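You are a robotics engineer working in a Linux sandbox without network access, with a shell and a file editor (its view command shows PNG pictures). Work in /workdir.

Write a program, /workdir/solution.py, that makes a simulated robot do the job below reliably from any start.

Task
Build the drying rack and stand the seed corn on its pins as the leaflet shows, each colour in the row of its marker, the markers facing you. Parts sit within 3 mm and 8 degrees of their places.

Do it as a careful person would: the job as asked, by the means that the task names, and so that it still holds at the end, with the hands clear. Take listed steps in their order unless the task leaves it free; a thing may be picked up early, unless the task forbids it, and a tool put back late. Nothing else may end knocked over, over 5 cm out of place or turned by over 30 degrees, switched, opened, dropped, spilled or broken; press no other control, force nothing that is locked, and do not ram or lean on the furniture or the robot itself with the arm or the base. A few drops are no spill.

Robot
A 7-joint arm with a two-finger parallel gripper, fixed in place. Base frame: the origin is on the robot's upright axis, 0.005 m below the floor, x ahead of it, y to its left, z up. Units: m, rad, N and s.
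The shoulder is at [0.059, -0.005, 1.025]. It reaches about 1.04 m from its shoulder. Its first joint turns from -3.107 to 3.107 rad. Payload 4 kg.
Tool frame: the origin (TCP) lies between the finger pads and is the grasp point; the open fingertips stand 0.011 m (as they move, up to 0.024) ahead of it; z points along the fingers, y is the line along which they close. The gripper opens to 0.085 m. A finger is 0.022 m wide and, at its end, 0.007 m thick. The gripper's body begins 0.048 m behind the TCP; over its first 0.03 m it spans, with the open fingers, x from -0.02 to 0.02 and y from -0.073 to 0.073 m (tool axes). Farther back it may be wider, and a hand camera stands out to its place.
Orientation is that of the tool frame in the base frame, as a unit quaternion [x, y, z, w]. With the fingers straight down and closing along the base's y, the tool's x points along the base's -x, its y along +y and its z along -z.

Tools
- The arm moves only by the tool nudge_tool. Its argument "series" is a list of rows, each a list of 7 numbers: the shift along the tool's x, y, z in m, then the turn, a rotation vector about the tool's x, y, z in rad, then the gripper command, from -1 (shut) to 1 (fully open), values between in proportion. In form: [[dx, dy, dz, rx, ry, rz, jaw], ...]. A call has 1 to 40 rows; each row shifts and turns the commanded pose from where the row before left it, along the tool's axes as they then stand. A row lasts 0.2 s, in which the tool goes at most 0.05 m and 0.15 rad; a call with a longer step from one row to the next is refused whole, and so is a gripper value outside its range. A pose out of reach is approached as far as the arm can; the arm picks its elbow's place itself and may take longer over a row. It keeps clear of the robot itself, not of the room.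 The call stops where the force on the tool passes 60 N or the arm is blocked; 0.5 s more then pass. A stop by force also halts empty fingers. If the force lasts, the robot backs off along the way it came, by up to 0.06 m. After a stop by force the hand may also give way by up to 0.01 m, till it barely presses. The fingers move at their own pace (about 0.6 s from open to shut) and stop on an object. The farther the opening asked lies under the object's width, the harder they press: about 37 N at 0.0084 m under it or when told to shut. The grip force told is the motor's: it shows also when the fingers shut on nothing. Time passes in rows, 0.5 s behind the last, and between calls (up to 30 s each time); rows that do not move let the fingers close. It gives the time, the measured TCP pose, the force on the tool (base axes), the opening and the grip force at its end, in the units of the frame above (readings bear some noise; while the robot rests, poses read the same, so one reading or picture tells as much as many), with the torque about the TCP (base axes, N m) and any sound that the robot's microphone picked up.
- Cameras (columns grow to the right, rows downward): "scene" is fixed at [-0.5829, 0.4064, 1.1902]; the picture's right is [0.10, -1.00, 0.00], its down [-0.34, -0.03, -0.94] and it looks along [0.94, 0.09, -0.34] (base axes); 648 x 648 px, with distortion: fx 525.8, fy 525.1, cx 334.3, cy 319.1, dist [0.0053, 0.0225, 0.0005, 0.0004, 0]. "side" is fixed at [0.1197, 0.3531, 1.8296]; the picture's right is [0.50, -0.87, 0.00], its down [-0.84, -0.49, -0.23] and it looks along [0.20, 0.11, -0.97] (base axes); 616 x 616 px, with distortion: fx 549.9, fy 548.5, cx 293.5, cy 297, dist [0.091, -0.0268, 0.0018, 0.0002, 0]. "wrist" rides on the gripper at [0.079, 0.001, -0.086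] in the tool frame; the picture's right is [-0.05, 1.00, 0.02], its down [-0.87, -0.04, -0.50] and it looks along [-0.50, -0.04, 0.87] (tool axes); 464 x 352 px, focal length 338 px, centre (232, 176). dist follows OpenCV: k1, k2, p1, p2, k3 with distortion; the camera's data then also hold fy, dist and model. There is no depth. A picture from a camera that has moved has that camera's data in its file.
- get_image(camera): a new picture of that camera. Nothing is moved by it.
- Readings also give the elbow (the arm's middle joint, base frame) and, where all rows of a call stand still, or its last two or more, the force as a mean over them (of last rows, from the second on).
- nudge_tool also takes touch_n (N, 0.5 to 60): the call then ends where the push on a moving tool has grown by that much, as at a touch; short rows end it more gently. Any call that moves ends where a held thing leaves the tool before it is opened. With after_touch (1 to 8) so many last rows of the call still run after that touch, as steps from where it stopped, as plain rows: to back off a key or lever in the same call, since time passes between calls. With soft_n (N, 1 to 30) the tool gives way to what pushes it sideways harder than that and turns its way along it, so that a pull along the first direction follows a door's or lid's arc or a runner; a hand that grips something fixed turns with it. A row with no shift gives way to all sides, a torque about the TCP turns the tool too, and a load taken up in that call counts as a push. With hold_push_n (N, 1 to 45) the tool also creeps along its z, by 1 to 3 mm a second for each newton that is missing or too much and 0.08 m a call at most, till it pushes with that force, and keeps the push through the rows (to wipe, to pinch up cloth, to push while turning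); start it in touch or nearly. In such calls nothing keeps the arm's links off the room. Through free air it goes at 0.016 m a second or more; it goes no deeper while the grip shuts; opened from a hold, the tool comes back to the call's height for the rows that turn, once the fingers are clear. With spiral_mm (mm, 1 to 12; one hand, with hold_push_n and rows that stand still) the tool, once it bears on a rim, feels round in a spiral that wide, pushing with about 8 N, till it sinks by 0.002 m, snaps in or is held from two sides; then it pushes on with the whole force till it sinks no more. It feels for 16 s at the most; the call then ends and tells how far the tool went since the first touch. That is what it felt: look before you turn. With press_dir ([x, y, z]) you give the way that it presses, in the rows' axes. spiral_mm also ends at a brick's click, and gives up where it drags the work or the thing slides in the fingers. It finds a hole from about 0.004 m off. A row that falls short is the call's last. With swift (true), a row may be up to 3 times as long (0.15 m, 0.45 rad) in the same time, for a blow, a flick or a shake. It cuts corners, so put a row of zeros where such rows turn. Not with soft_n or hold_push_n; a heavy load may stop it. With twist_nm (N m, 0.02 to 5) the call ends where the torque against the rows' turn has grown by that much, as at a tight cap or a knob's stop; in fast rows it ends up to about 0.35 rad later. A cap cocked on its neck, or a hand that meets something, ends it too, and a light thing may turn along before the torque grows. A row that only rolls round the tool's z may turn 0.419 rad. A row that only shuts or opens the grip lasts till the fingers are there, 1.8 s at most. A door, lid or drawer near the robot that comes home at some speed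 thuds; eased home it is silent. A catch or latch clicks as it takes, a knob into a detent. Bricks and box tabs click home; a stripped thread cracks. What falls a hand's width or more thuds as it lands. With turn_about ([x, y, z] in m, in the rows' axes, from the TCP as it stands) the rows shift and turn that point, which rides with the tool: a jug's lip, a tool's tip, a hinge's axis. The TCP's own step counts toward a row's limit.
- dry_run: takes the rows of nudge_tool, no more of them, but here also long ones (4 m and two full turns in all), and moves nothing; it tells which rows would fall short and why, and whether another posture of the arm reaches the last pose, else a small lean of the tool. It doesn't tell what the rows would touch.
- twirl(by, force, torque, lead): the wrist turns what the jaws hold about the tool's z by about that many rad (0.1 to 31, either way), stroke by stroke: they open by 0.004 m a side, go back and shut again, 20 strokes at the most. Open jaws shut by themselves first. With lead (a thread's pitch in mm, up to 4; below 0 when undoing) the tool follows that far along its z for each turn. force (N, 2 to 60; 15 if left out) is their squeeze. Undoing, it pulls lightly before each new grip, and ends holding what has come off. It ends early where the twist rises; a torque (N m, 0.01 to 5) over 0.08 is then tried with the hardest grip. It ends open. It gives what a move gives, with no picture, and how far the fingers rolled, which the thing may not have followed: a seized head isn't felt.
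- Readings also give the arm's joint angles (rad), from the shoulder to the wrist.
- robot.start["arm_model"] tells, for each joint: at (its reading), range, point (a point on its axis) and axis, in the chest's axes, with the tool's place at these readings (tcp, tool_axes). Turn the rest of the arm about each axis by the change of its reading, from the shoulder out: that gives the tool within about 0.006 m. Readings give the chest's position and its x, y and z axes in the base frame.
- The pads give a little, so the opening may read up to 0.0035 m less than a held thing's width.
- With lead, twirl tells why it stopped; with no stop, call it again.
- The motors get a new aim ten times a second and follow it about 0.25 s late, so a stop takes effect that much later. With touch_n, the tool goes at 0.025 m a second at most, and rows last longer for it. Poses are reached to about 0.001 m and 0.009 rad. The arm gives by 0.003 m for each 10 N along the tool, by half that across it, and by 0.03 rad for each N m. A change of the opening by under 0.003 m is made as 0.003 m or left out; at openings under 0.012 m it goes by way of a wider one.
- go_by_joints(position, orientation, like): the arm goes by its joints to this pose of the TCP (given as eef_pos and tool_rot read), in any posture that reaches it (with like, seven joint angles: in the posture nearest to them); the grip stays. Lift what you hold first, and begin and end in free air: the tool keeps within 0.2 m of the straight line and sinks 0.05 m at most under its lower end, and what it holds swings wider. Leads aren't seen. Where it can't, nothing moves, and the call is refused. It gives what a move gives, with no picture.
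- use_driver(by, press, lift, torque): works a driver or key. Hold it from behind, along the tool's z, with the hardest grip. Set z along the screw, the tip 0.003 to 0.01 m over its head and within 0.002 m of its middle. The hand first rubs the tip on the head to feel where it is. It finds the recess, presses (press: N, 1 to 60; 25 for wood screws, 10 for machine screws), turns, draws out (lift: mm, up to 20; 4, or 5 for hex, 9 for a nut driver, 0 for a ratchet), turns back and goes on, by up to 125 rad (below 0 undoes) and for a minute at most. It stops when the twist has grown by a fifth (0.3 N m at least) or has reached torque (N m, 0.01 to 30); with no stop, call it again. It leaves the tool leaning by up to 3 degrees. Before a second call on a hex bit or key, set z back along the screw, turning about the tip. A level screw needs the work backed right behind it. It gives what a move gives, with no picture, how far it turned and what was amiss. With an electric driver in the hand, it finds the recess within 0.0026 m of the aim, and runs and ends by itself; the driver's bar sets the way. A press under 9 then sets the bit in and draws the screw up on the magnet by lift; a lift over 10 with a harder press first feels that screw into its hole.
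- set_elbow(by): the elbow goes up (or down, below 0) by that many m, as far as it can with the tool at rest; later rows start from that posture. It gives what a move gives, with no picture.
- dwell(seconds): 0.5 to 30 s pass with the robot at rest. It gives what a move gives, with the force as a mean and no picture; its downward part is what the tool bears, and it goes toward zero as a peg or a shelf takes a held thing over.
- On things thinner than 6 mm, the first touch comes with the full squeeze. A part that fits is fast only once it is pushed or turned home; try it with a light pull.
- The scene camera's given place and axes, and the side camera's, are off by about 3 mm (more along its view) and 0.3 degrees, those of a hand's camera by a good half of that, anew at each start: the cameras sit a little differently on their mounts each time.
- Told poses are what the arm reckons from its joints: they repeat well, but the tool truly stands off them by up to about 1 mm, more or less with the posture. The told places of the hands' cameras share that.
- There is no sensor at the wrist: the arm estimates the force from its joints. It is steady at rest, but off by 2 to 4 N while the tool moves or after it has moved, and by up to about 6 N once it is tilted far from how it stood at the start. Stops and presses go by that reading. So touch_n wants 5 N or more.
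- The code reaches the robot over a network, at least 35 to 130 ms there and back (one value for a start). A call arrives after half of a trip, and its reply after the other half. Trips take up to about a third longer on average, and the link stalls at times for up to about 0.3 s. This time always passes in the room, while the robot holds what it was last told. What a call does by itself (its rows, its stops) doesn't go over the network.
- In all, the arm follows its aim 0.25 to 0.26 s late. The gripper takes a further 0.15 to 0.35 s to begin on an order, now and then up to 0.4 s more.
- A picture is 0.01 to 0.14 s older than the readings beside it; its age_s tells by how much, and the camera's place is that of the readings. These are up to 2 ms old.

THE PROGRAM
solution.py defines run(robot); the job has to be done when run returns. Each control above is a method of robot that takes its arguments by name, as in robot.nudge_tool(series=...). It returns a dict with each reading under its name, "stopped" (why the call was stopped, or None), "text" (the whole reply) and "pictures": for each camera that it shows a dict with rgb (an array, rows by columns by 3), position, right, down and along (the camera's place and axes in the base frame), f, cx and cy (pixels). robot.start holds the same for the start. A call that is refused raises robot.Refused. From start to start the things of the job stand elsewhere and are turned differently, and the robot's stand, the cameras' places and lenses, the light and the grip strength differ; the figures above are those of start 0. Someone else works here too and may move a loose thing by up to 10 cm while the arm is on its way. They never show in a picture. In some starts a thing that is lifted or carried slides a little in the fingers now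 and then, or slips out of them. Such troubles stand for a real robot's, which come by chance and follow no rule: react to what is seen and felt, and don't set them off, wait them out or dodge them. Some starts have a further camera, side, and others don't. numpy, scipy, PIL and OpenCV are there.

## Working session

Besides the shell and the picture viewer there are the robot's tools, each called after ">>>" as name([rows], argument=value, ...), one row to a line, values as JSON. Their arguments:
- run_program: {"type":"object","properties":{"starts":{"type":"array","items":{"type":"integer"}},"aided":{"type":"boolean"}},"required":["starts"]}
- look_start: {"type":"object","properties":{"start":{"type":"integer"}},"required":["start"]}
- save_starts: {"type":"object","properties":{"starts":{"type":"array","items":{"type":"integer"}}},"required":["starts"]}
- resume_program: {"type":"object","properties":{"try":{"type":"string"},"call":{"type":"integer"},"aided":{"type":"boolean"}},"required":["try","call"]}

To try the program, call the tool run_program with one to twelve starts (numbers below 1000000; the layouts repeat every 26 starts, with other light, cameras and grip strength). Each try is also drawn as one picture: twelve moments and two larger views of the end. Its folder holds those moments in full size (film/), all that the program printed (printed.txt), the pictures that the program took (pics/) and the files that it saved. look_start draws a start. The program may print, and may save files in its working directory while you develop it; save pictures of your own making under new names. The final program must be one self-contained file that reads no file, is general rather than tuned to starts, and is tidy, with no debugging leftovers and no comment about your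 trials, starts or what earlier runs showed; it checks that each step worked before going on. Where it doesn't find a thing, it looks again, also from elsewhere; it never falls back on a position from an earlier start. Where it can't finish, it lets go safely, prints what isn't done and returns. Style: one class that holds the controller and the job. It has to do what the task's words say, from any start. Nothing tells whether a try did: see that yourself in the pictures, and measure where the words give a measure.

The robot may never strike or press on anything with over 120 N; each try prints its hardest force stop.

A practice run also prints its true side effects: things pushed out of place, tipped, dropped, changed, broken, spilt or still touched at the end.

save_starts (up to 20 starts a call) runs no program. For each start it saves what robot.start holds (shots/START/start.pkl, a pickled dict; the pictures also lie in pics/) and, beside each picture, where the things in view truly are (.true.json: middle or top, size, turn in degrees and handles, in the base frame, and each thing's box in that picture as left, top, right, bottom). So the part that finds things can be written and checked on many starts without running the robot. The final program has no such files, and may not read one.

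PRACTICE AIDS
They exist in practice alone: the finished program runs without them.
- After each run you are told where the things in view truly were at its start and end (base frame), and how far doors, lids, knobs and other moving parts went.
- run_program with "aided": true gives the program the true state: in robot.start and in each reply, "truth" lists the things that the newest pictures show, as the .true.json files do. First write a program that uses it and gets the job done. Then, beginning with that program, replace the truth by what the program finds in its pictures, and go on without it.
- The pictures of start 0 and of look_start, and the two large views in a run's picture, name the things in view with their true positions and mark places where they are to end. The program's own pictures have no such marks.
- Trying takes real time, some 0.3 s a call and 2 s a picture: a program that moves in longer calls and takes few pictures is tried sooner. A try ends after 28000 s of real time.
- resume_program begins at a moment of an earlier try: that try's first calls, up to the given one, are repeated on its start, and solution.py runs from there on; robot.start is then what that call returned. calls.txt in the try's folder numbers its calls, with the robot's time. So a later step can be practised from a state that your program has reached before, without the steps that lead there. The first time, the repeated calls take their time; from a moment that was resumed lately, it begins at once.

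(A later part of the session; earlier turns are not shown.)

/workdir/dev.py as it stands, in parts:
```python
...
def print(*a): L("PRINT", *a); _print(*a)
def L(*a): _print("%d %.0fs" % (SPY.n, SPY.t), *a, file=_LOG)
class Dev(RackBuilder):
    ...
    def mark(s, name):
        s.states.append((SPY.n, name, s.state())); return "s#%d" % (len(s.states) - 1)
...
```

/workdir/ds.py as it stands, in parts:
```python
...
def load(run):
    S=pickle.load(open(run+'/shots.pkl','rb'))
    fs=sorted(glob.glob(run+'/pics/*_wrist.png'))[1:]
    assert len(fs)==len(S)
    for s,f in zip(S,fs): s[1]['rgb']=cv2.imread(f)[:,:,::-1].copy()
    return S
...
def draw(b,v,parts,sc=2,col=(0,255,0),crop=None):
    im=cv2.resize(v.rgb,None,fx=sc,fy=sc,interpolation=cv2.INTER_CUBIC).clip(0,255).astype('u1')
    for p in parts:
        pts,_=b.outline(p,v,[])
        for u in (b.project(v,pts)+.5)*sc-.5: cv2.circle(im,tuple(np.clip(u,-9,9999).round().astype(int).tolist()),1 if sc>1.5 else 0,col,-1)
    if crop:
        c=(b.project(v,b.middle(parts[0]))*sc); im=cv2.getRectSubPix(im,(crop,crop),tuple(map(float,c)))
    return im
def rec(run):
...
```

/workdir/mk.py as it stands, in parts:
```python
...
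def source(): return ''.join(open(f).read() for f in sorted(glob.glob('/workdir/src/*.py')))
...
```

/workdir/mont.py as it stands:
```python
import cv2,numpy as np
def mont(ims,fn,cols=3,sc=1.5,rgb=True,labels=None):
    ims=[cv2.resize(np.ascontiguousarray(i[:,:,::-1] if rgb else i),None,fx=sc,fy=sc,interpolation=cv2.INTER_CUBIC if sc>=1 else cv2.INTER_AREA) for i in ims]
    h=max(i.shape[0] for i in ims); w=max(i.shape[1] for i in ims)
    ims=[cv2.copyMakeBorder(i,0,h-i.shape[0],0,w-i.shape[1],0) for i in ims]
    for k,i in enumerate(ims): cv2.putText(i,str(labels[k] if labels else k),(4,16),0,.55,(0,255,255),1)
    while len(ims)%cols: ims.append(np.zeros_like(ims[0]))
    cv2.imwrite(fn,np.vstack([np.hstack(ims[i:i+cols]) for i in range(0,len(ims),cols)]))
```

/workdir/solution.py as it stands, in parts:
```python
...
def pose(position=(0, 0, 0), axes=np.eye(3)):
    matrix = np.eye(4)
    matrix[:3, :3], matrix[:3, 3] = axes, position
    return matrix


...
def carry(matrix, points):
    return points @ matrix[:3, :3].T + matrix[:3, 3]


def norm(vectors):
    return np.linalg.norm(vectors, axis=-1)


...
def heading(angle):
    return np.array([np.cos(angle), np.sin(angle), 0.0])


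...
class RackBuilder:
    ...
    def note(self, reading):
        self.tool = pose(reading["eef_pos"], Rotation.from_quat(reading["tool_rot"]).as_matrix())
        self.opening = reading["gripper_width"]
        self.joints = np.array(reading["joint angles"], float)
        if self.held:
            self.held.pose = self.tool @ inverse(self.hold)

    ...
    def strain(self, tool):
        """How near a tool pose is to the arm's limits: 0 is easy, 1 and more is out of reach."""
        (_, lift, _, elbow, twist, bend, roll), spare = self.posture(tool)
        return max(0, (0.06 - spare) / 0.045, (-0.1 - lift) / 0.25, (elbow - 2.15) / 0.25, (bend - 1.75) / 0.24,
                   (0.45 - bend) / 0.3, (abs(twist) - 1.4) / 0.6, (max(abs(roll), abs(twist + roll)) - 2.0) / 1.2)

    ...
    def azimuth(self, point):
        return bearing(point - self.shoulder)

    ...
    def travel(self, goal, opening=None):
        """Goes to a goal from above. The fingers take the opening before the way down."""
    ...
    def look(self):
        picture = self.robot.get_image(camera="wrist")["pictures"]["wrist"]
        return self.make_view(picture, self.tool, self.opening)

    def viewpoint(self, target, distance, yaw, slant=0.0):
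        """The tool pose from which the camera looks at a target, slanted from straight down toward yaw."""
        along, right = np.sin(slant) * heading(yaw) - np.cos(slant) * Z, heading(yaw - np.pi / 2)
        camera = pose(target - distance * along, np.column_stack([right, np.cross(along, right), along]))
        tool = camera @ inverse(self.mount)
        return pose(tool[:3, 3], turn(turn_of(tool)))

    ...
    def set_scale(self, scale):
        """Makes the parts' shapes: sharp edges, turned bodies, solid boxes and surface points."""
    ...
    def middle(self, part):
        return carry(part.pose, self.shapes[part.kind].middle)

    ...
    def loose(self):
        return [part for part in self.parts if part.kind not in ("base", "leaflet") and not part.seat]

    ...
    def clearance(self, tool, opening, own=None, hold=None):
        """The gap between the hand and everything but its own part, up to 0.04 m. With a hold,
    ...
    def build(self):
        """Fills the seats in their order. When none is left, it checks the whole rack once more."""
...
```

```bash
cd /workdir && export OMP_NUM_THREADS=1 && cat > t.py <<'E'
from ds import *
b,V,S=rec('runs/008_start30')
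def st(i):
    s=S[i]; b.__dict__.update(pickle.loads(s['state'])); G=[b.parts[k] for k in s['group']]
    for g,a in zip(G,s['after']): g.pose=a
    return s,G
s,G=st(100)
print(s['views'])
ims=[]
for i in s['views']:
    ims.append(draw(b,V[i],G,4,crop=760))
s,G=st(98); print(s['who'],s['views'],[g.kind for g in G])
ims.append(draw(b,V[s['views'][0]],[b.held],1.6))
ims.append(cv2.resize(V[s['views'][0]].raw,None,fx=1.6,fy=1.6,interpolation=cv2.INTER_CUBIC))
mont(ims,'v/a.png',2,1)
for t in V[109].truth: print(t)
E
python3 t.py
```

```text
[108, 109]
['track_rack', 'insert'] [107] ['base', 'side', 'side']
{'name': 'drying rack base', 'centre': [0.361, 0.358, 0.752], 'size': [0.306, 0.191, 0.017], 'yaw': 142.0, 'tilt': 0, 'foot_top_z': [0.743, 0.761]}
{'name': 'stepped side', 'centre': [0.259, 0.438, 0.793], 'size': [0.01, 0.163, 0.084], 'yaw': -38.0, 'tilt': 0, 'foot_top_z': [0.751, 0.835]}
{'name': 'stepped side', 'centre': [0.462, 0.278, 0.793], 'size': [0.01, 0.163, 0.084], 'yaw': -38.0, 'tilt': 0, 'foot_top_z': [0.751, 0.835]}
{'name': 'pin rail', 'centre': [0.178, 0.587, 0.77], 'size': [0.291, 0.017, 0.038], 'yaw': -152.0, 'tilt': 0, 'foot_top_z': [0.751, 0.789]}
{'name': 'red name marker', 'centre': [0.697, 0.096, 0.768], 'size': [0.04, 0.017, 0.049], 'yaw': -88.0, 'tilt': 0, 'foot_top_z': [0.743, 0.792]}
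{'name': 'red corn ear', 'centre': [0.644, 0.091, 0.796], 'size': [0.031, 0.031, 0.091], 'yaw': -178.0, 'tilt': 0, 'foot_top_z': [0.751, 0.842]}
{'name': 'red corn ear', 'centre': [0.552, 0.199, 0.796], 'size': [0.031, 0.031, 0.091], 'yaw': -72.0, 'tilt': 0, 'foot_top_z': [0.751, 0.842]}
{'name': 'red corn ear', 'centre': [0.408, 0.061, 0.789], 'size': [0.031, 0.031, 0.091], 'yaw': -124.0, 'tilt': 0, 'foot_top_z': [0.743, 0.834]}
{'name': 'pin rail', 'centre': [0.199, 0.562, 0.77], 'size': [0.291, 0.017, 0.038], 'yaw': -153.0, 'tilt': 0, 'foot_top_z': [0.751, 0.789]}
{'name': 'yellow name marker', 'centre': [0.618, 0.032, 0.768], 'size': [0.04, 0.017, 0.049], 'yaw': 112.0, 'tilt': 0, 'foot_top_z': [0.743, 0.792]}
{'name': 'yellow corn ear', 'centre': [0.561, 0.298, 0.789], 'size': [0.031, 0.031, 0.091], 'yaw': -68.0, 'tilt': 0, 'foot_top_z': [0.743, 0.834]}
{'name': 'yellow corn ear', 'centre': [0.533, 0.089, 0.796], 'size': [0.031, 0.031, 0.091], 'yaw': 100.0, 'tilt': 0, 'foot_top_z': [0.751, 0.842]}
{'name': 'yellow corn ear', 'centre': [0.764, 0.167, 0.789], 'size': [0.031, 0.031, 0.091], 'yaw': 128.0, 'tilt': 0, 'foot_top_z': [0.743, 0.834]}
{'name': 'pin rail', 'centre': [0.326, 0.314, 0.795], 'size': [0.291, 0.017, 0.038], 'yaw': 142.0, 'tilt': 0, 'foot_top_z': [0.776, 0.814]}
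{'name': 'blue name marker', 'centre': [0.427, 0.11, 0.775], 'size': [0.04, 0.017, 0.049], 'yaw': 129.0, 'tilt': 0, 'foot_top_z': [0.751, 0.8]}
{'name': 'blue corn ear', 'centre': [0.666, 0.2, 0.796], 'size': [0.031, 0.031, 0.091], 'yaw': 46.0, 'tilt': 0, 'foot_top_z': [0.751, 0.842]}
```

View /workdir/v/a.png

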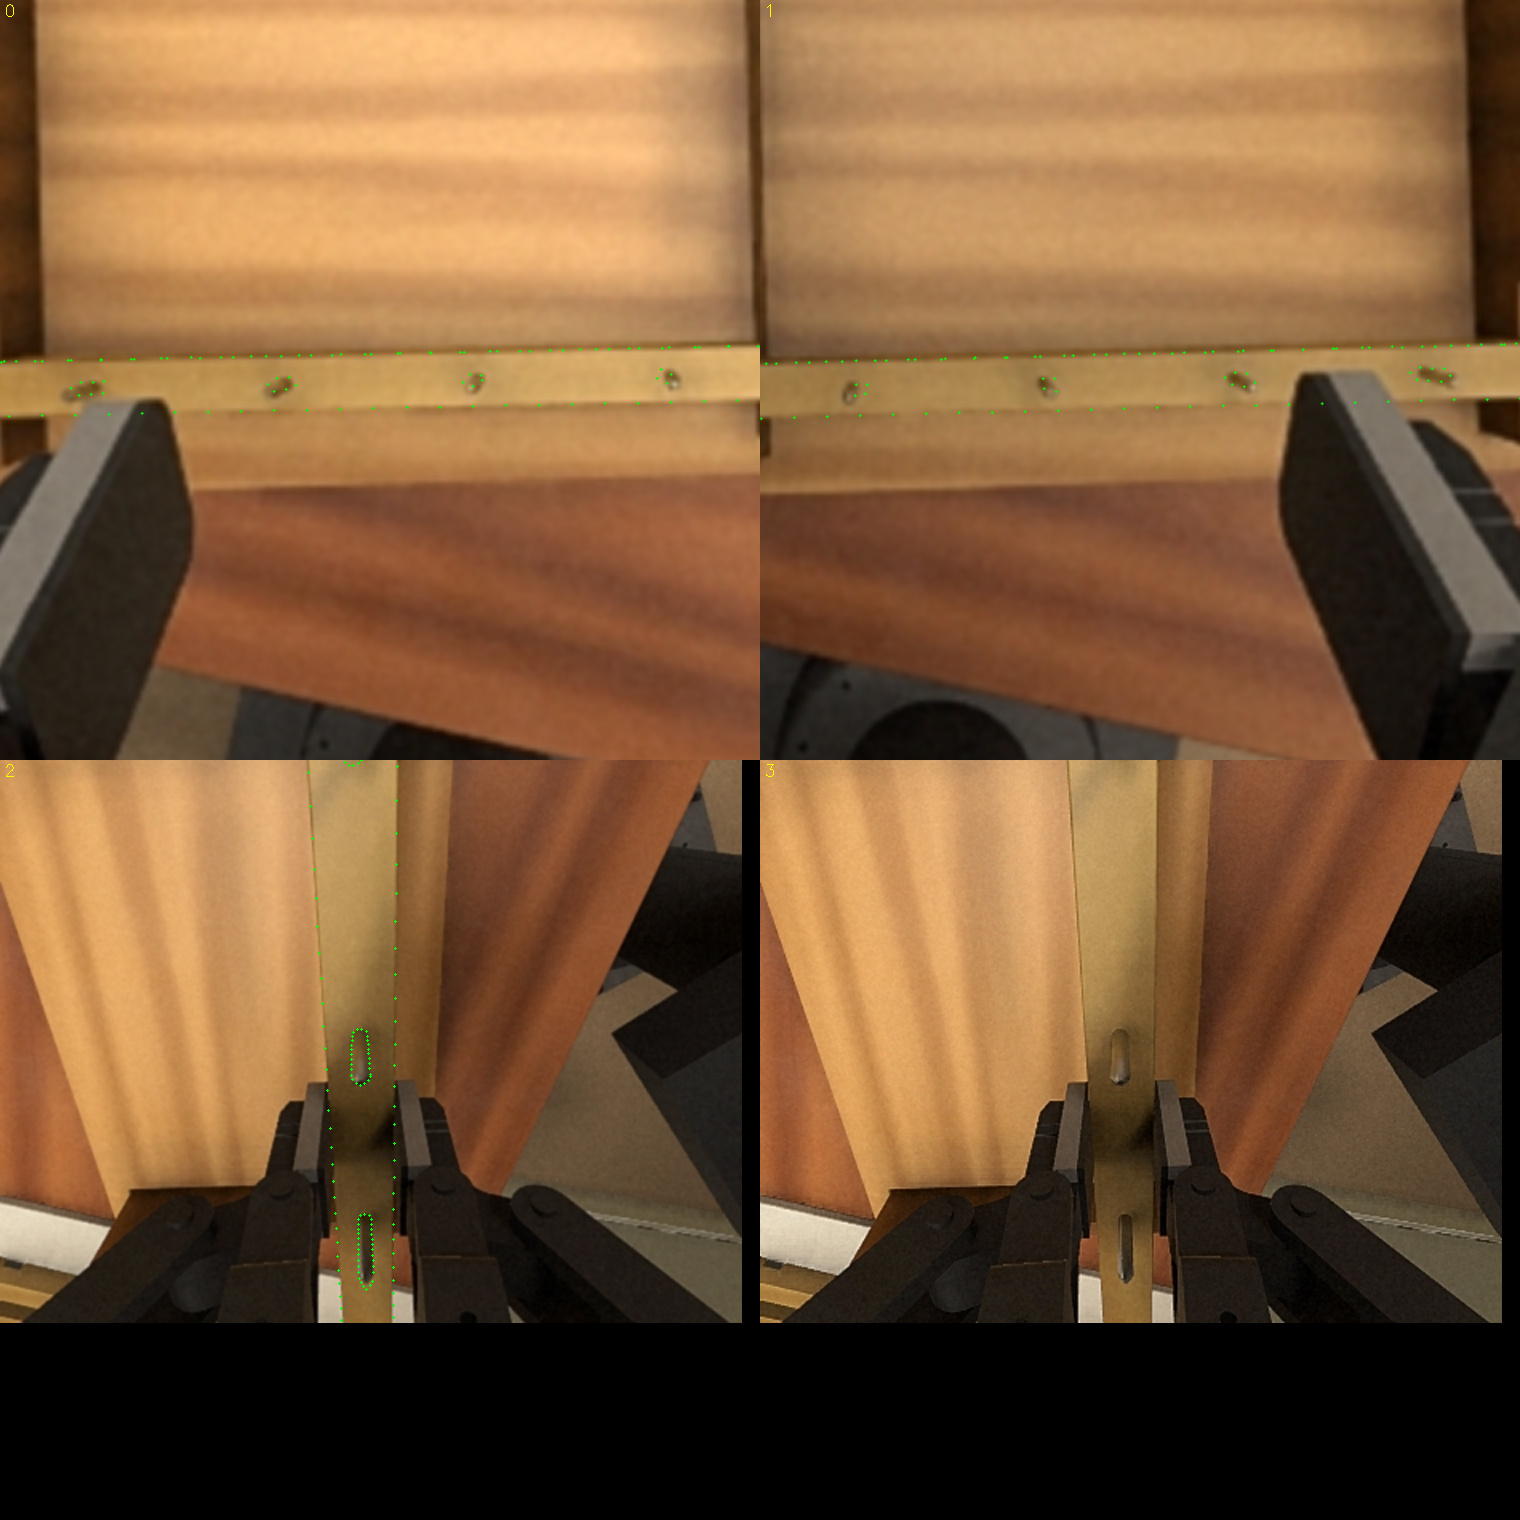

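```bash
cd /workdir && sed -n '52,112p' runs/008_start30/log.txt | grep -v ">>" | cut -c1-170; echo ...; sed -n '320,335p' runs/008_start30/log.txt | grep -v ">>" | cut -c1-170; echo ...; tail -62 runs/008_start30/log.txt | grep -v ">>" | cut -c1-170
```

```text
172 266s === FILL 0 side try 1 s#12
177 273s   f#36 inspect rail v61 0.87 d [ 2.7  0.3 -1.8] [-0.9  0.8 -0.3] TRUE[-1.1 -2.2  1.9] t0
177 273s   f#37 inspect rail v62 0.87 d [ 1.7 -0.4 -2.6] [-0.7  0.2 -0.2] TRUE[-1.7 -1.4  1.3] t0
177 273s pick s#13 side [162.2 633.5 750.5 | yaw -149.49 tilt 0.52] cost 0.4 gap 8/18 lean 11/10 strain 0.3/0.0 [ 2.  0. 53.]
181 282s   f#38 pick side v63 0.87 d [-0.4 -0.4 -0.1] [ 0.  -0.1  0.1] TRUE[-0.1  2.  -0.7] t0
186 291s   held w 9.5 28.2
189 298s   f#39 see_hold side v64 0.85 d [-0.3 -0.4 -2.3] [-2.1  1.9  0.1] TRUE[-1.5 -1.2 -1.2] t2
189 298s   f#40 track_rack base v64 0.94 d [ 1.  -0.1  0. ] [-0.   0.  -0.1] TRUE[-1.2 -1.4 -0.4] t0
192 303s   lower short 4.6 xy [ 0.  -0.1] F [-2.5, -1.3, 0.9] JAM
194 304s   f#41 see_hold side v65 0.89 d [ 0.1  0.6 -0.7] [ 0.1 -0.6  0. ] TRUE[-1.  -0.5 -1.5] t1
194 304s   f#42 track_rack base v65 0.95 d [-0.  1.  0.] [ 0.   0.  -0.1] TRUE[-0.4 -0.8 -0.4] t0
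197 309s   lower short 3.5 xy [ 0.2 -0.5] F [-0.6, -1.1, -0.1] JAM
199 310s   f#43 see_hold side v66 0.88 d [-0.1 -0.7 -0.1] [ 1.1 -0.1 -0. ] TRUE[-1.5 -0.4 -1.8] t1
199 310s   f#44 track_rack base v66 0.94 d [-0.  -0.6 -0. ] [-0.  0.  0.] TRUE[-0.9 -1.2 -0.4] t0
202 315s   lower short 4.7 xy [-0.5 -0.4] F [0.2, -1.2, 0.0] JAM
204 316s   f#45 see_hold side v67 0.89 d [-0.2 -0.   0.1] [ 0.7 -0.8  0.1] TRUE[-0.9 -0.4 -2. ] t1
204 316s   f#46 track_rack base v67 0.92 d [-0.1 -0.1 -0. ] [-0.   0.   0.1] TRUE[-1.  -1.1 -0.4] t0
207 321s   lower short -1.5 xy [ 1. -0.] F [-1.8, 0.1, 6.8] 
215 332s   f#47 track_rack base v69 0.92 d [-1.1 -0.4  0.4] [ 0.   0.  -0.1] TRUE[-1.2  0.1  0. ] t0
215 332s   f#48 check_seat side v69 0.88 d [-0.7  0.3  3.1] [ 0.  -0.3 -0.1] TRUE[-1.7  0.3  1.2] t0
215 332s   seat side ok [-0.3 -0.9 1.2 | yaw -0.21 tilt 0.33]
215 332s === FILL 1 side try 1 s#14
220 339s pick s#15 side [142.2 669.2 747.3 | yaw -149.48 tilt 0.18] cost 0.1 gap 40/20 lean 0/0 strain 0.2/0.0 [ 5.  0. 53.]
224 348s   f#52 pick side v72 0.85 d [-0.4  0.3  0.5] [ 0.  -0.1  0.2] TRUE[-0.7  2.2 -3.3] t0
229 357s   held w 9.5 28.1
232 363s   f#53 see_hold side v73 0.89 d [0.3 0.2 1.8] [-0.1 -0.5  0.1] TRUE[-0.2 -1.1 -0.6] t1
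232 363s   f#54 track_rack base v73 0.88 d [ 1.  -0.1  0. ] [ 0.   0.  -0.4] TRUE[-0.7 -0.7  0.1] t0
235 368s   lower short 4.2 xy [-0.3 -0.5] F [-0.7, 0.8, 0.4] JAM
237 370s   f#55 see_hold side v74 0.90 d [-0.4 -0.3 -0.2] [ 1.6 -1.3  0. ] TRUE[-0.3 -0.9 -1.7] t2
237 370s   f#56 track_rack base v74 0.95 d [-0.4 -0.2 -0. ] [0.  0.  0.1] TRUE[-1.1 -0.5  0.1] t0
240 375s   lower short -1.4 xy [-0.  -0.6] F [-1.3, -0.1, 1.9] 
248 386s   f#57 track_rack base v76 0.90 d [-1.3  0.4 -0.5] [0.  0.  0.2] TRUE[-1.6  0.7 -0.5] t0
248 386s   f#58 check_seat side v75 0.88 d [-1.2  0.6  2. ] [0.3 0.2 0.3] TRUE[-1.  -0.5  0.7] t0
248 386s   seat side ok [0.3 -0.1 1.1 | yaw -0.00 tilt 0.51]
248 386s === FILL 2 rail try 1 s#16
253 392s pick s#17 rail [232.0 531.4 752.4 | yaw 23.83 tilt 1.07] cost 1.0 gap 4/18 lean 11/10 strain 0.0/0.0 [ 3. -0. 27.]
257 399s   f#62 pick rail v79 0.90 d [-0.1  0.7 -0.4] [ 0.  -0.1  0.1] TRUE[ 1.7 -1.6  1.1] t0
262 408s   held w 17.1 27.9
264 413s   f#63 see_hold rail v80 0.83 d [-1.3  0.8 -1.9] [-0.5  0.1 -0.1] TRUE[1.7 0.6 3.2] t1
264 413s   f#64 track_rack base v80 0.90 d [ 1.2 -1.  -0.4] [-0.   0.  -0.2] TRUE[-0.8  1.6 -0.9] t0
267 418s   lower short 5.8 xy [0.2 0.2] F [-0.8, 0.0, -0.2] JAM
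269 420s   f#65 see_hold rail v81 0.84 d [-0.1 -0.1 -0.3] [0.  0.  0.1] TRUE[1.4 0.7 3.1] t1
269 420s   f#66 track_rack base v81 0.89 d [-0.1  0.3 -0.2] [-0.   0.   0.1] TRUE[-0.6  1.5 -1.1] t0
272 425s   lower short 5.5 xy [0.6 0.2] F [-1.3, -0.2, 0.8] JAM
274 428s   f#67 see_hold rail v82 0.84 d [-0.   0.1 -0.1] [ 0.2 -0.   0. ] TRUE[1.8 0.7 2.5] t1
274 428s   f#68 track_rack base v82 0.88 d [-0.1  0.1 -0.2] [-0.   0.   0.1] TRUE[-0.5  1.5 -1.3] t0
277 433s   lower short 2.7 xy [1.  0.4] F [-1.1, 0.3, 0.8] JAM
279 435s   f#69 see_hold rail v83 0.84 d [ 0.1 -0.3  0.3] [-0.4 -0.4 -0. ] TRUE[1.6 0.9 3.4] t1
279 435s   f#70 track_rack base v83 0.89 d [ 0.5 -0.4  0. ] [ 0.  0. -0.] TRUE[-1.1  1.4 -1.2] t0
282 440s   lower short 8.8 xy [-0.1  0. ] F [-1.3, -0.2, 1.2] JAM
284 443s   f#71 see_hold rail v84 0.82 d [-0.3  0.5  0.3] [-0.7 -0.3  0. ] TRUE[1.9 1.5 2.6] t1
284 443s   f#72 track_rack base v84 0.89 d [-0.3  0.3  0.1] [0. 0. 0.] TRUE[-0.7  1.4 -1.2] t0
...
758 1211s === FILL 6 yellow marker try 1 s#49
764 1221s pick s#50 yellow marker [616.9 31.2 744.5 | yaw 111.87 tilt 0.36] cost 0.2 gap 13/7 lean 0/0 strain 0.0/0.0 [ 0.  0. 52.]
768 1230s   f#216 pick yellow marker v202 0.85 d [-1.   1.4 -0.2] [-0.   0.   0.6] TRUE[1.3 1.7 0.5] t0
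773 1238s   held w 7.6 28.0
776 1243s   f#217 see_hold yellow marker v203 0.83 d [-0.1 -0.   0.1] [-2.7 -3.2  0. ] TRUE[0.9 1.  0.9] t0
776 1243s   f#218 track_rack base v203 0.88 d [ 0.4 -1.3 -0.6] [-0.  -0.  -0.2] TRUE[-0.1  1.7 -1.6] t0
776 1243s   f#219 insert rail v203 0.85 d [ 0.4  0.2 -0. ] [-0.  0.  0.] TRUE[-0.1  2.   1.2] t0
779 1249s   lower short 4.6 xy [-0.5  1.3] F [-1.8, -1.1, 2.4] JAM
781 1251s   f#220 see_hold yellow marker v204 0.80 d [-0.1 -0.3  0. ] [ 0.  -0.4  0.1] TRUE[0.6 0.5 1.6] t4
781 1251s   f#221 track_rack base v204 0.87 d [ 0.1 -0.1 -0.1] [-0.  -0.   0.1] TRUE[-0.3  1.6 -1.7] t0
781 1251s   f#222 insert rail v204 0.82 d [-0.1 -0.2 -0. ] [-0.  0.  0.] TRUE[-1.1  1.5  1.1] t0
784 1257s   lower short 5.0 xy [-0.1  0.6] F [-3.1, 0.0, -0.4] JAM
786 1258s   f#223 see_hold yellow marker v205 0.81 d [0.  0.3 0.1] [ 0.5 -0.2 -0. ] TRUE[0.8 1.4 0.6] t4
786 1258s   f#224 track_rack base v205 0.88 d [0.2 0.7 0.2] [-0. -0. -0.] TRUE[-0.   1.  -1.6] t0
...
1158 1826s   f#385 insert rail v282 0.90 d [-0.  -0.1 -0. ] [ 0. -0.  0.] TRUE[-2.6 -1.4  0.7] t0
1161 1832s   lower short 2.8 xy [-0.5  0.2] F [-0.6, -0.7, 2.9] JAM
1163 1833s   f#386 see_hold yellow marker v283 0.81 d [0.  0.3 0.2] [0.4 0.3 0.1] TRUE[ 2.2 -0.3  0.1] t4
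1163 1833s   f#387 track_rack base v283 0.87 d [-0.2  0.4 -0.7] [-0. -0. -0.] TRUE[-0.1 -2.2 -2.3] t0
1163 1833s   f#388 insert rail v283 0.94 d [-0.  0. -0.] [ 0. -0.  0.] TRUE[-3.  -1.2  0. ] t0
1166 1839s   lower short 3.8 xy [0.2 0.5] F [-2.0, -2.4, 1.5] JAM
1168 1840s   f#389 see_hold yellow marker v284 0.77 d [ 0.  -0.1  0.7] [-0.5 -0.1  0. ] TRUE[ 1.6 -0.4  0.8] t4
1168 1840s   f#390 track_rack base v284 0.86 d [-0.   0.1  0.3] [ 0. -0.  0.] TRUE[-0.1 -2.2 -2. ] t0
1168 1840s   f#391 insert rail v284 0.90 d [ 0.1 -0.1 -0. ] [ 0. -0.  0.] TRUE[-2.9 -1.2  0.3] t0
1171 1846s   lower short 4.2 xy [-0.3  0.6] F [-2.0, -0.7, 1.1] JAM
1173 1847s   f#392 see_hold yellow marker v285 0.82 d [ 0.2 -0.   0.4] [-0.  0.  0.] TRUE[ 2.  -0.2  1.5] t4
1173 1847s   f#393 track_rack base v285 0.87 d [ 0.7 -0.4  0.2] [ 0. -0. -0.] TRUE[ 0.7 -2.1 -1.8] t0
1173 1847s   f#394 insert rail v285 0.93 d [ 0.2 -0.  -0. ] [-0. -0.  0.] TRUE[-2.  -1.   0.5] t0
1176 1853s   lower short 4.5 xy [ 1.2 -0.1] F [-0.6, -2.1, 1.6] JAM
1178 1855s   f#395 see_hold yellow marker v286 0.81 d [ 0.4 -0.1  0.4] [ 0.2 -0.1  0. ] TRUE[2.8 0.2 1.7] t4
1178 1855s   f#396 track_rack base v286 0.85 d [-0.5  0.5 -0.3] [-0.  -0.   0.1] TRUE[-0.1 -2.1 -2.1] t0
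1178 1855s   f#397 insert rail v286 0.92 d [-0.1  0.  -0. ] [-0.  0.  0.] TRUE[-1.4 -1.2  0.2] t0
1181 1860s   lower short 5.3 xy [ 0.4 -0.6] F [-2.9, -2.0, 1.1] JAM
1183 1862s   f#398 see_hold yellow marker v287 0.78 d [-0.4  0.1 -1.2] [-0.1  0.3 -0. ] TRUE[ 1.9 -0.9  1.1] t4
1183 1862s   f#399 track_rack base v287 0.83 d [0.4 0.3 0.3] [-0. -0. -0.] TRUE[ 0.  -1.6 -1.8] t0
1183 1862s   f#400 insert rail v287 0.91 d [-0.   0.3  0. ] [-0.  0. -0.] TRUE[-2.3 -1.2  0.6] t0
1186 1867s   lower short 3.5 xy [0.8 0.6] F [-0.7, 0.3, 1.5] JAM
1187 1869s PRINT Trying again: the yellow marker did not go home.
1190 1871s   f#401 see_hold yellow marker v288 0.83 d [-0.4  0.  -0.2] [-0.5  0.4 -0. ] TRUE[ 1.4 -0.2 -0.1] t4
1193 1876s   lower short 1.1 xy [0.1 0.1] F [-1.7, 0.1, 0.4] 
1201 1889s   f#402 track_rack base v290 0.85 d [-0.2  0.3  0.7] [ 0.  -0.   0.2] TRUE[-1.6  0.3 -1.1] t0
1201 1889s === FILL 6 yellow marker try 7 s#67
1206 1894s pick s#68 yellow marker [286.5 410.7 814.4 | yaw -34.03 tilt 0.68] cost 0.2 gap 9/9 lean 1/0 strain 0.0/0.0 [ 0.  0. 56.]
1210 1902s   f#405 pick yellow marker v293 0.86 d [0.1 0.7 0.1] [-0.   0.  -0.8] TRUE[ 0.3 -0.7 -1.2] t0
1215 1909s   held w 7.6 27.7
1218 1911s   f#406 see_hold yellow marker v294 0.80 d [ 1.  -1.1 -0.3] [1.3 2.6 0. ] TRUE[ 1.2 -0.8 -1.6] t1
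1218 1911s   f#407 track_rack base v294 0.85 d [ 0.3 -1.6 -0.2] [ 0.   0.  -0.3] TRUE[ 0.9 -2.6 -1.4] t0
1218 1911s   f#408 insert rail v294 0.92 d [ 0.2 -0.3 -0. ] [-0. -0.  0.] TRUE[-1.7 -1.4  1. ] t0
1221 1917s   lower short 0.8 xy [-0.5  0.2] F [-1.1, -0.4, 1.0] 
1229 1930s   f#409 track_rack base v296 0.85 d [-0.3  1.5  0.6] [ 0.  -0.   0.3] TRUE[-1.6  0.2 -0.8] t0
1229 1930s   f#410 check_seat yellow marker v295 0.90 d [0.4 0.  1.4] [0.5 0.2 0.8] TRUE[-0.9 -0.5  0.1] t0
1229 1930s   seat yellow marker ok [-1.9 0.6 1.6 | yaw 0.13 tilt 0.38]
1233 1934s   f#411 track_rack base v298 0.85 d [-0.1 -0.   0. ] [ 0.  -0.  -0.1] TRUE[-1.7  0.3 -0.7] t0
1233 1934s   f#412 check_seat side v298 0.88 d [0.1 0.5 0.1] [-0.2 -0.2 -0.2] TRUE[-1.9 -0.2 -0.8] t0
1233 1934s   seat side ok [0.5 -0.9 -0.1 | yaw -0.37 tilt 0.30]
1233 1934s   f#413 check_seat side v297 0.89 d [-0.2  0.3 -0.4] [-0.   0.2  0. ] TRUE[-1.  -0.6  0.7] t0
1233 1934s   seat side ok [0.5 0.4 1.4 | yaw 0.10 tilt 0.74]
1233 1934s   f#414 check_seat rail v298 0.92 d [ 2.6 -2.4 -0.3] [-0.3  0.1  0. ] TRUE[-0.9 -0.6  1.4] t0
1233 1934s   seat rail ok [0.7 0.7 1.3 | yaw 0.16 tilt 0.49]
1233 1934s   f#415 check_seat yellow marker v297 0.86 d [ 0.4 -0.2  0.8] [ 0.8  0.4 -0.1] TRUE[-0.8 -0.9  1. ] t0
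1233 1934s   seat yellow marker ok [-1.8 0.8 2.4 | yaw -0.01 tilt 1.25]
1233 1934s   f#416 check_seat yellow ear v297 0.83 d [-0.2 -0.3 -0.4] [ 0.2  0.1 -0. ] TRUE[-0.3 -0.4  0.5] t0
1233 1934s   seat yellow ear ok [0.2 0.5 1.9 | yaw 0.16 tilt 0.31]
1233 1934s   f#417 check_seat yellow ear v297 0.85 d [ 0.2 -0.9  0.1] [-0.  -0.1  0. ] TRUE[-1.2 -0.1  0.9] t0
1233 1934s   seat yellow ear ok [1.6 0.1 2.4 | yaw 0.04 tilt 0.36]
1233 1934s   f#418 check_seat yellow ear v298 0.84 d [ 0.3 -0.3 -0.1] [ 0.1  0.  -0. ] TRUE[-2.   0.2 -0.3] t0
1233 1934s   seat yellow ear ok [2.3 0.8 1.1 | yaw 75.23 tilt 1.35]
1233 1934s PRINT Not in place: rail, rail, blue marker, red marker, blue ear, blue ear, blue ear, red ear, red ear, red ear
1233 1934s real 1957 cpu 101
```

```bash
cd /workdir && head -30 exp0.py && sed -n '505,510p' runs/008_start30/calls.txt | cut -c1-200 && grep -n "=== FILL" runs/008_start30/log.txt | tail -14
```

```text
def from_truth(b, T):
    for t in T:
        kind = [k for k in ("base", "side", "rail", "marker", "ear") if k in t["name"]][0]
        col = ([c for c in COLOURS if t["name"].startswith(c)] + ["wood"])[0]
        if kind == "base": b.set_scale(t["size"][0] / .32)
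        R = turn(Z * (t["yaw"] + (90 if kind == "side" else 0)) * DEG)
        b.parts.append(b.new_part(kind, pose(np.array(t["centre"]) - b.shapes[kind].middle[2] * Z, R), col))
def prep(b):
    from_truth(b, b.robot.start["truth"])
    base = b.parts[0]; B = b.middle(base); az = bearing(B - b.shoulder)
    V = []
    b.move(b.viewpoint(B, .4, az)); V.append(b.look()); L(b.joints, b.posture(b.tool))
    for h, y in ((.22, -2.2), (.15, -.8), (.22, .8), (.15, 2.2)):
        b.move(pose(B + h * Z, tool_axes(az + y))); V.append(b.look()); L(b.joints, b.posture(b.tool))
    b.move(b.viewpoint(B, .35, az + 1.5, .2)); V.append(b.look()); L(b.joints, b.posture(b.tool))
    L("cal", b.calibrate(base, V), b.scale, b.camera_fix[:3, 3] * 1e3, P(base.pose), b.true_of(base))
    return base, B, az
def hop(b, goal, z=.97):
    up = b.aim.copy(); up[2, 3] = max(z, up[2, 3]); b.move(up)
    g = goal.copy(); g[2, 3] = max(z, g[2, 3]); b.move(g); b.move(goal)
505 800.6 s get_image
506 802.6 s nudge_tool
507 802.7 s get_image
508 806.0 s nudge_tool
509 807.6 s nudge_tool
510 807.7 s get_image
271:648 1035s === FILL 4 rail try 4 s#41
286:677 1085s === FILL 4 rail try 5 s#43
298:704 1127s === FILL 4 rail try 6 s#45
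309:731 1169s === FILL 4 rail try 7 s#47
320:758 1211s === FILL 6 yellow marker try 1 s#49
359:819 1308s === FILL 6 yellow marker try 2 s#51
386:863 1380s === FILL 11 yellow ear try 1 s#53
401:891 1430s === FILL 12 yellow ear try 1 s#55
425:929 1490s === FILL 13 yellow ear try 1 s#57
455:961 1545s === FILL 6 yellow marker try 3 s#59
494:1021 1626s === FILL 6 yellow marker try 4 s#61
534:1081 1714s === FILL 6 yellow marker try 5 s#63
573:1141 1802s === FILL 6 yellow marker try 6 s#65
612:1201 1889s === FILL 6 yellow marker try 7 s#67
```

```bash
cd /workdir && export OMP_NUM_THREADS=1 && cat > res.py <<'E'
"""python3 res.py RUN state# [extra.py] -> solution.py that restores that state and goes on"""
import sys,pickle,zlib,base64,numpy as np,mk
run,k=sys.argv[1],int(sys.argv[2])
states,floor=pickle.load(open('runs/%s/states.pkl'%run,'rb'))
n,name,st=states[k]; floor.places=floor.places.astype('f4')[:1,:1]
blob=base64.b64encode(zlib.compress(pickle.dumps((st,floor)))).decode()
s=mk.source()+'\n\n'+open('dev.py').read()+'''
def restore(b):
    import zlib,base64
    st,floor=_pk.loads(zlib.decompress(base64.b64decode(%r)))
    b.__dict__.update(_pk.loads(st)); b.floor=floor; b.set_scale(b.scale); b.note(b.robot.nudge_tool(series=[[0,0,0,0,0,0,b.jaw]]))
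    rows, columns = np.indices(floor.size[::-1]) * floor.cell
    floor.places = carry(floor.frame, np.stack([columns, rows, b.table + floor.heights], -1))
def main(b):
    restore(b); b.build()
'''%blob
for f in sys.argv[3:]: s+='\n\n'+open(f).read()
open('solution.py','w').write(s); print('resume',run,'call',n,name,len(s))
E
cat > exp.py <<'E'
def main(b):
    restore(b); mm=b.mm
    rail=[p for p in b.loose() if p.kind=='rail'][0]; mk=min([p for p in b.loose() if p.kind=='marker'],key=lambda p:norm(p.pose[:2,3]))
    T=[('L',carry(b.base.pose,np.array([-125,-20,60])*mm)),('R',carry(b.base.pose,np.array([125,0,60])*mm)),('rail',carry(rail.pose,np.array([115,0,15])*mm)),('marker',b.middle(mk))]
    for name,t in T:
        az=b.azimuth(t)
        for yaw,slant in ((-2.4,.5),(-1.57,.3),(-1.57,.9),(-.8,.8),(0,.2),(0,.95),(.8,.8),(1.57,.9),(1.57,.3),(2.4,.5),(0,-.9),(1.57,-.9),(-1.57,-.9),(.8,-.9),(-.8,-.9)):
            for d in (.17,.2,.24):
                g=b.viewpoint(t-.02*heading(yaw),d,az+yaw,slant)
                if b.strain(g)<.9 and b.clearance(g,.085)>.015 and -g[2,2]>.4:
                    b.travel(g,.085); v=b.look(); L('view',name,v.id,yaw,slant,d); break
    b.mark('end')
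E
python3 res.py 008_start30 33 exp.py
```

```text
resume 008_start30 call 507 fill 144916
```

>>> resume_program(try="008_start30", call=507, aided=true)

```text
start 30: the program ran to its end; ended at 962 s after 65 calls; force stops 0; side effects: none; picture: runs/009_start30/film.png
truly, at the start (base frame, m): drying rack base middle [0.383, 0.358, 0.752], turned -141.0 degrees; stepped side middle [0.14, 0.671, 0.793], turned 121.0 degrees; stepped side middle [0.161, 0.635, 0.793], turned 121.0 degrees; pin rail middle [0.178, 0.587, 0.77], turned -152.0 degrees; red name marker middle [0.697, 0.096, 0.768], turned -88.0 degrees; red corn ear middle [0.644, 0.091, 0.796], turned -178.0 degrees; red corn ear middle [0.552, 0.199, 0.796], turned -72.0 degrees; red corn ear middle [0.408, 0.061, 0.789], turned -124.0 degrees; pin rail middle [0.199, 0.562, 0.77], turned -153.0 degrees; yellow name marker middle [0.618, 0.032, 0.768], turned 112.0 degrees; yellow corn ear middle [0.561, 0.298, 0.789], turned -68.0 degrees; yellow corn ear middle [0.533, 0.089, 0.796], turned 100.0 degrees; yellow corn ear middle [0.764, 0.167, 0.789], turned 128.0 degrees; pin rail middle [0.23, 0.533, 0.77], turned -156.0 degrees; blue name marker middle [0.427, 0.11, 0.775], turned 129.0 degrees; blue corn ear middle [0.666, 0.2, 0.796], turned 46.0 degrees
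truly, at the end (base frame, m): drying rack base middle [0.359, 0.356, 0.752], turned 142.0 degrees; stepped side middle [0.257, 0.436, 0.793], turned -38.0 degrees; stepped side middle [0.461, 0.277, 0.793], turned -38.0 degrees; pin rail middle [0.178, 0.587, 0.77], turned -152.0 degrees; red name marker middle [0.697, 0.096, 0.768], turned -88.0 degrees; red corn ear middle [0.644, 0.091, 0.796], turned -178.0 degrees; red corn ear middle [0.552, 0.199, 0.796], turned -72.0 degrees; red corn ear middle [0.408, 0.061, 0.789], turned -124.0 degrees; pin rail middle [0.199, 0.562, 0.77], turned -153.0 degrees; yellow name marker middle [0.618, 0.032, 0.768], turned 112.0 degrees; yellow corn ear middle [0.561, 0.298, 0.789], turned -68.0 degrees; yellow corn ear middle [0.533, 0.089, 0.796], turned 100.0 degrees; yellow corn ear middle [0.764, 0.167, 0.789], turned 128.0 degrees; pin rail middle [0.358, 0.356, 0.818], turned 142.0 degrees; blue name marker middle [0.427, 0.11, 0.775], turned 129.0 degrees; blue corn ear middle [0.666, 0.2, 0.796], turned 46.0 degrees
```

```bash
cd /workdir && ls runs | tail -3; cat runs/009*/log.txt | cut -c1-100 | tr '\n' ';' | cut -c1-2500
```

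```text
008_start29
008_start30
009_start30
5 810s view L 1 -1.57 0.3 0.17;7 819s view L 2 1.57 0.3 0.2;9 824s view L 3 0 -0.9 0.2;12 830s view L 4 1.57 -0.9 0.17;14 837s view L 5 -1.57 -0.9 0.2;16 843s view L 6 0.8 -0.9 0.2;18 848s view L 7 -0.8 -0.9 0.2;21 853s view R 8 -1.57 0.3 0.2;24 863s view R 9 1.57 0.3 0.17;26 868s view R 10 0 -0.9 0.17;28 872s view R 11 1.57 -0.9 0.2;31 881s view R 12 -1.57 -0.9 0.17;33 887s view R 13 0.8 -0.9 0.2;36 892s view R 14 -0.8 -0.9 0.17;39 900s view rail 15 1.57 0.3 0.17;42 904s view rail 16 1.57 -0.9 0.17;45 913s view rail 17 -1.57 -0.9 0.17;48 919s view marker 18 -1.57 0.3 0.17;51 929s view marker 19 1.57 0.3 0.2;54 935s view marker 20 0 -0.9 0.2;57 940s view marker 21 1.57 -0.9 0.17;60 949s view marker 22 -1.57 -0.9 0.17;63 957s view marker 23 0.8 -0.9 0.17;65 961s view marker 24 -0.8 -0.9 0.24;65 961s real 113 cpu 1;
```

```bash
cd /workdir && export OMP_NUM_THREADS=1 && cat > t.py <<'E'
from ds import *
b,V,S=rec('runs/009_start30')
mont([V[i].raw for i in (1,3,4,5,6,8,10,11,12,14,15,16,17,20,21,23)],'v/a.png',4,1)
E
python3 t.py
```

```text
(no output)
```

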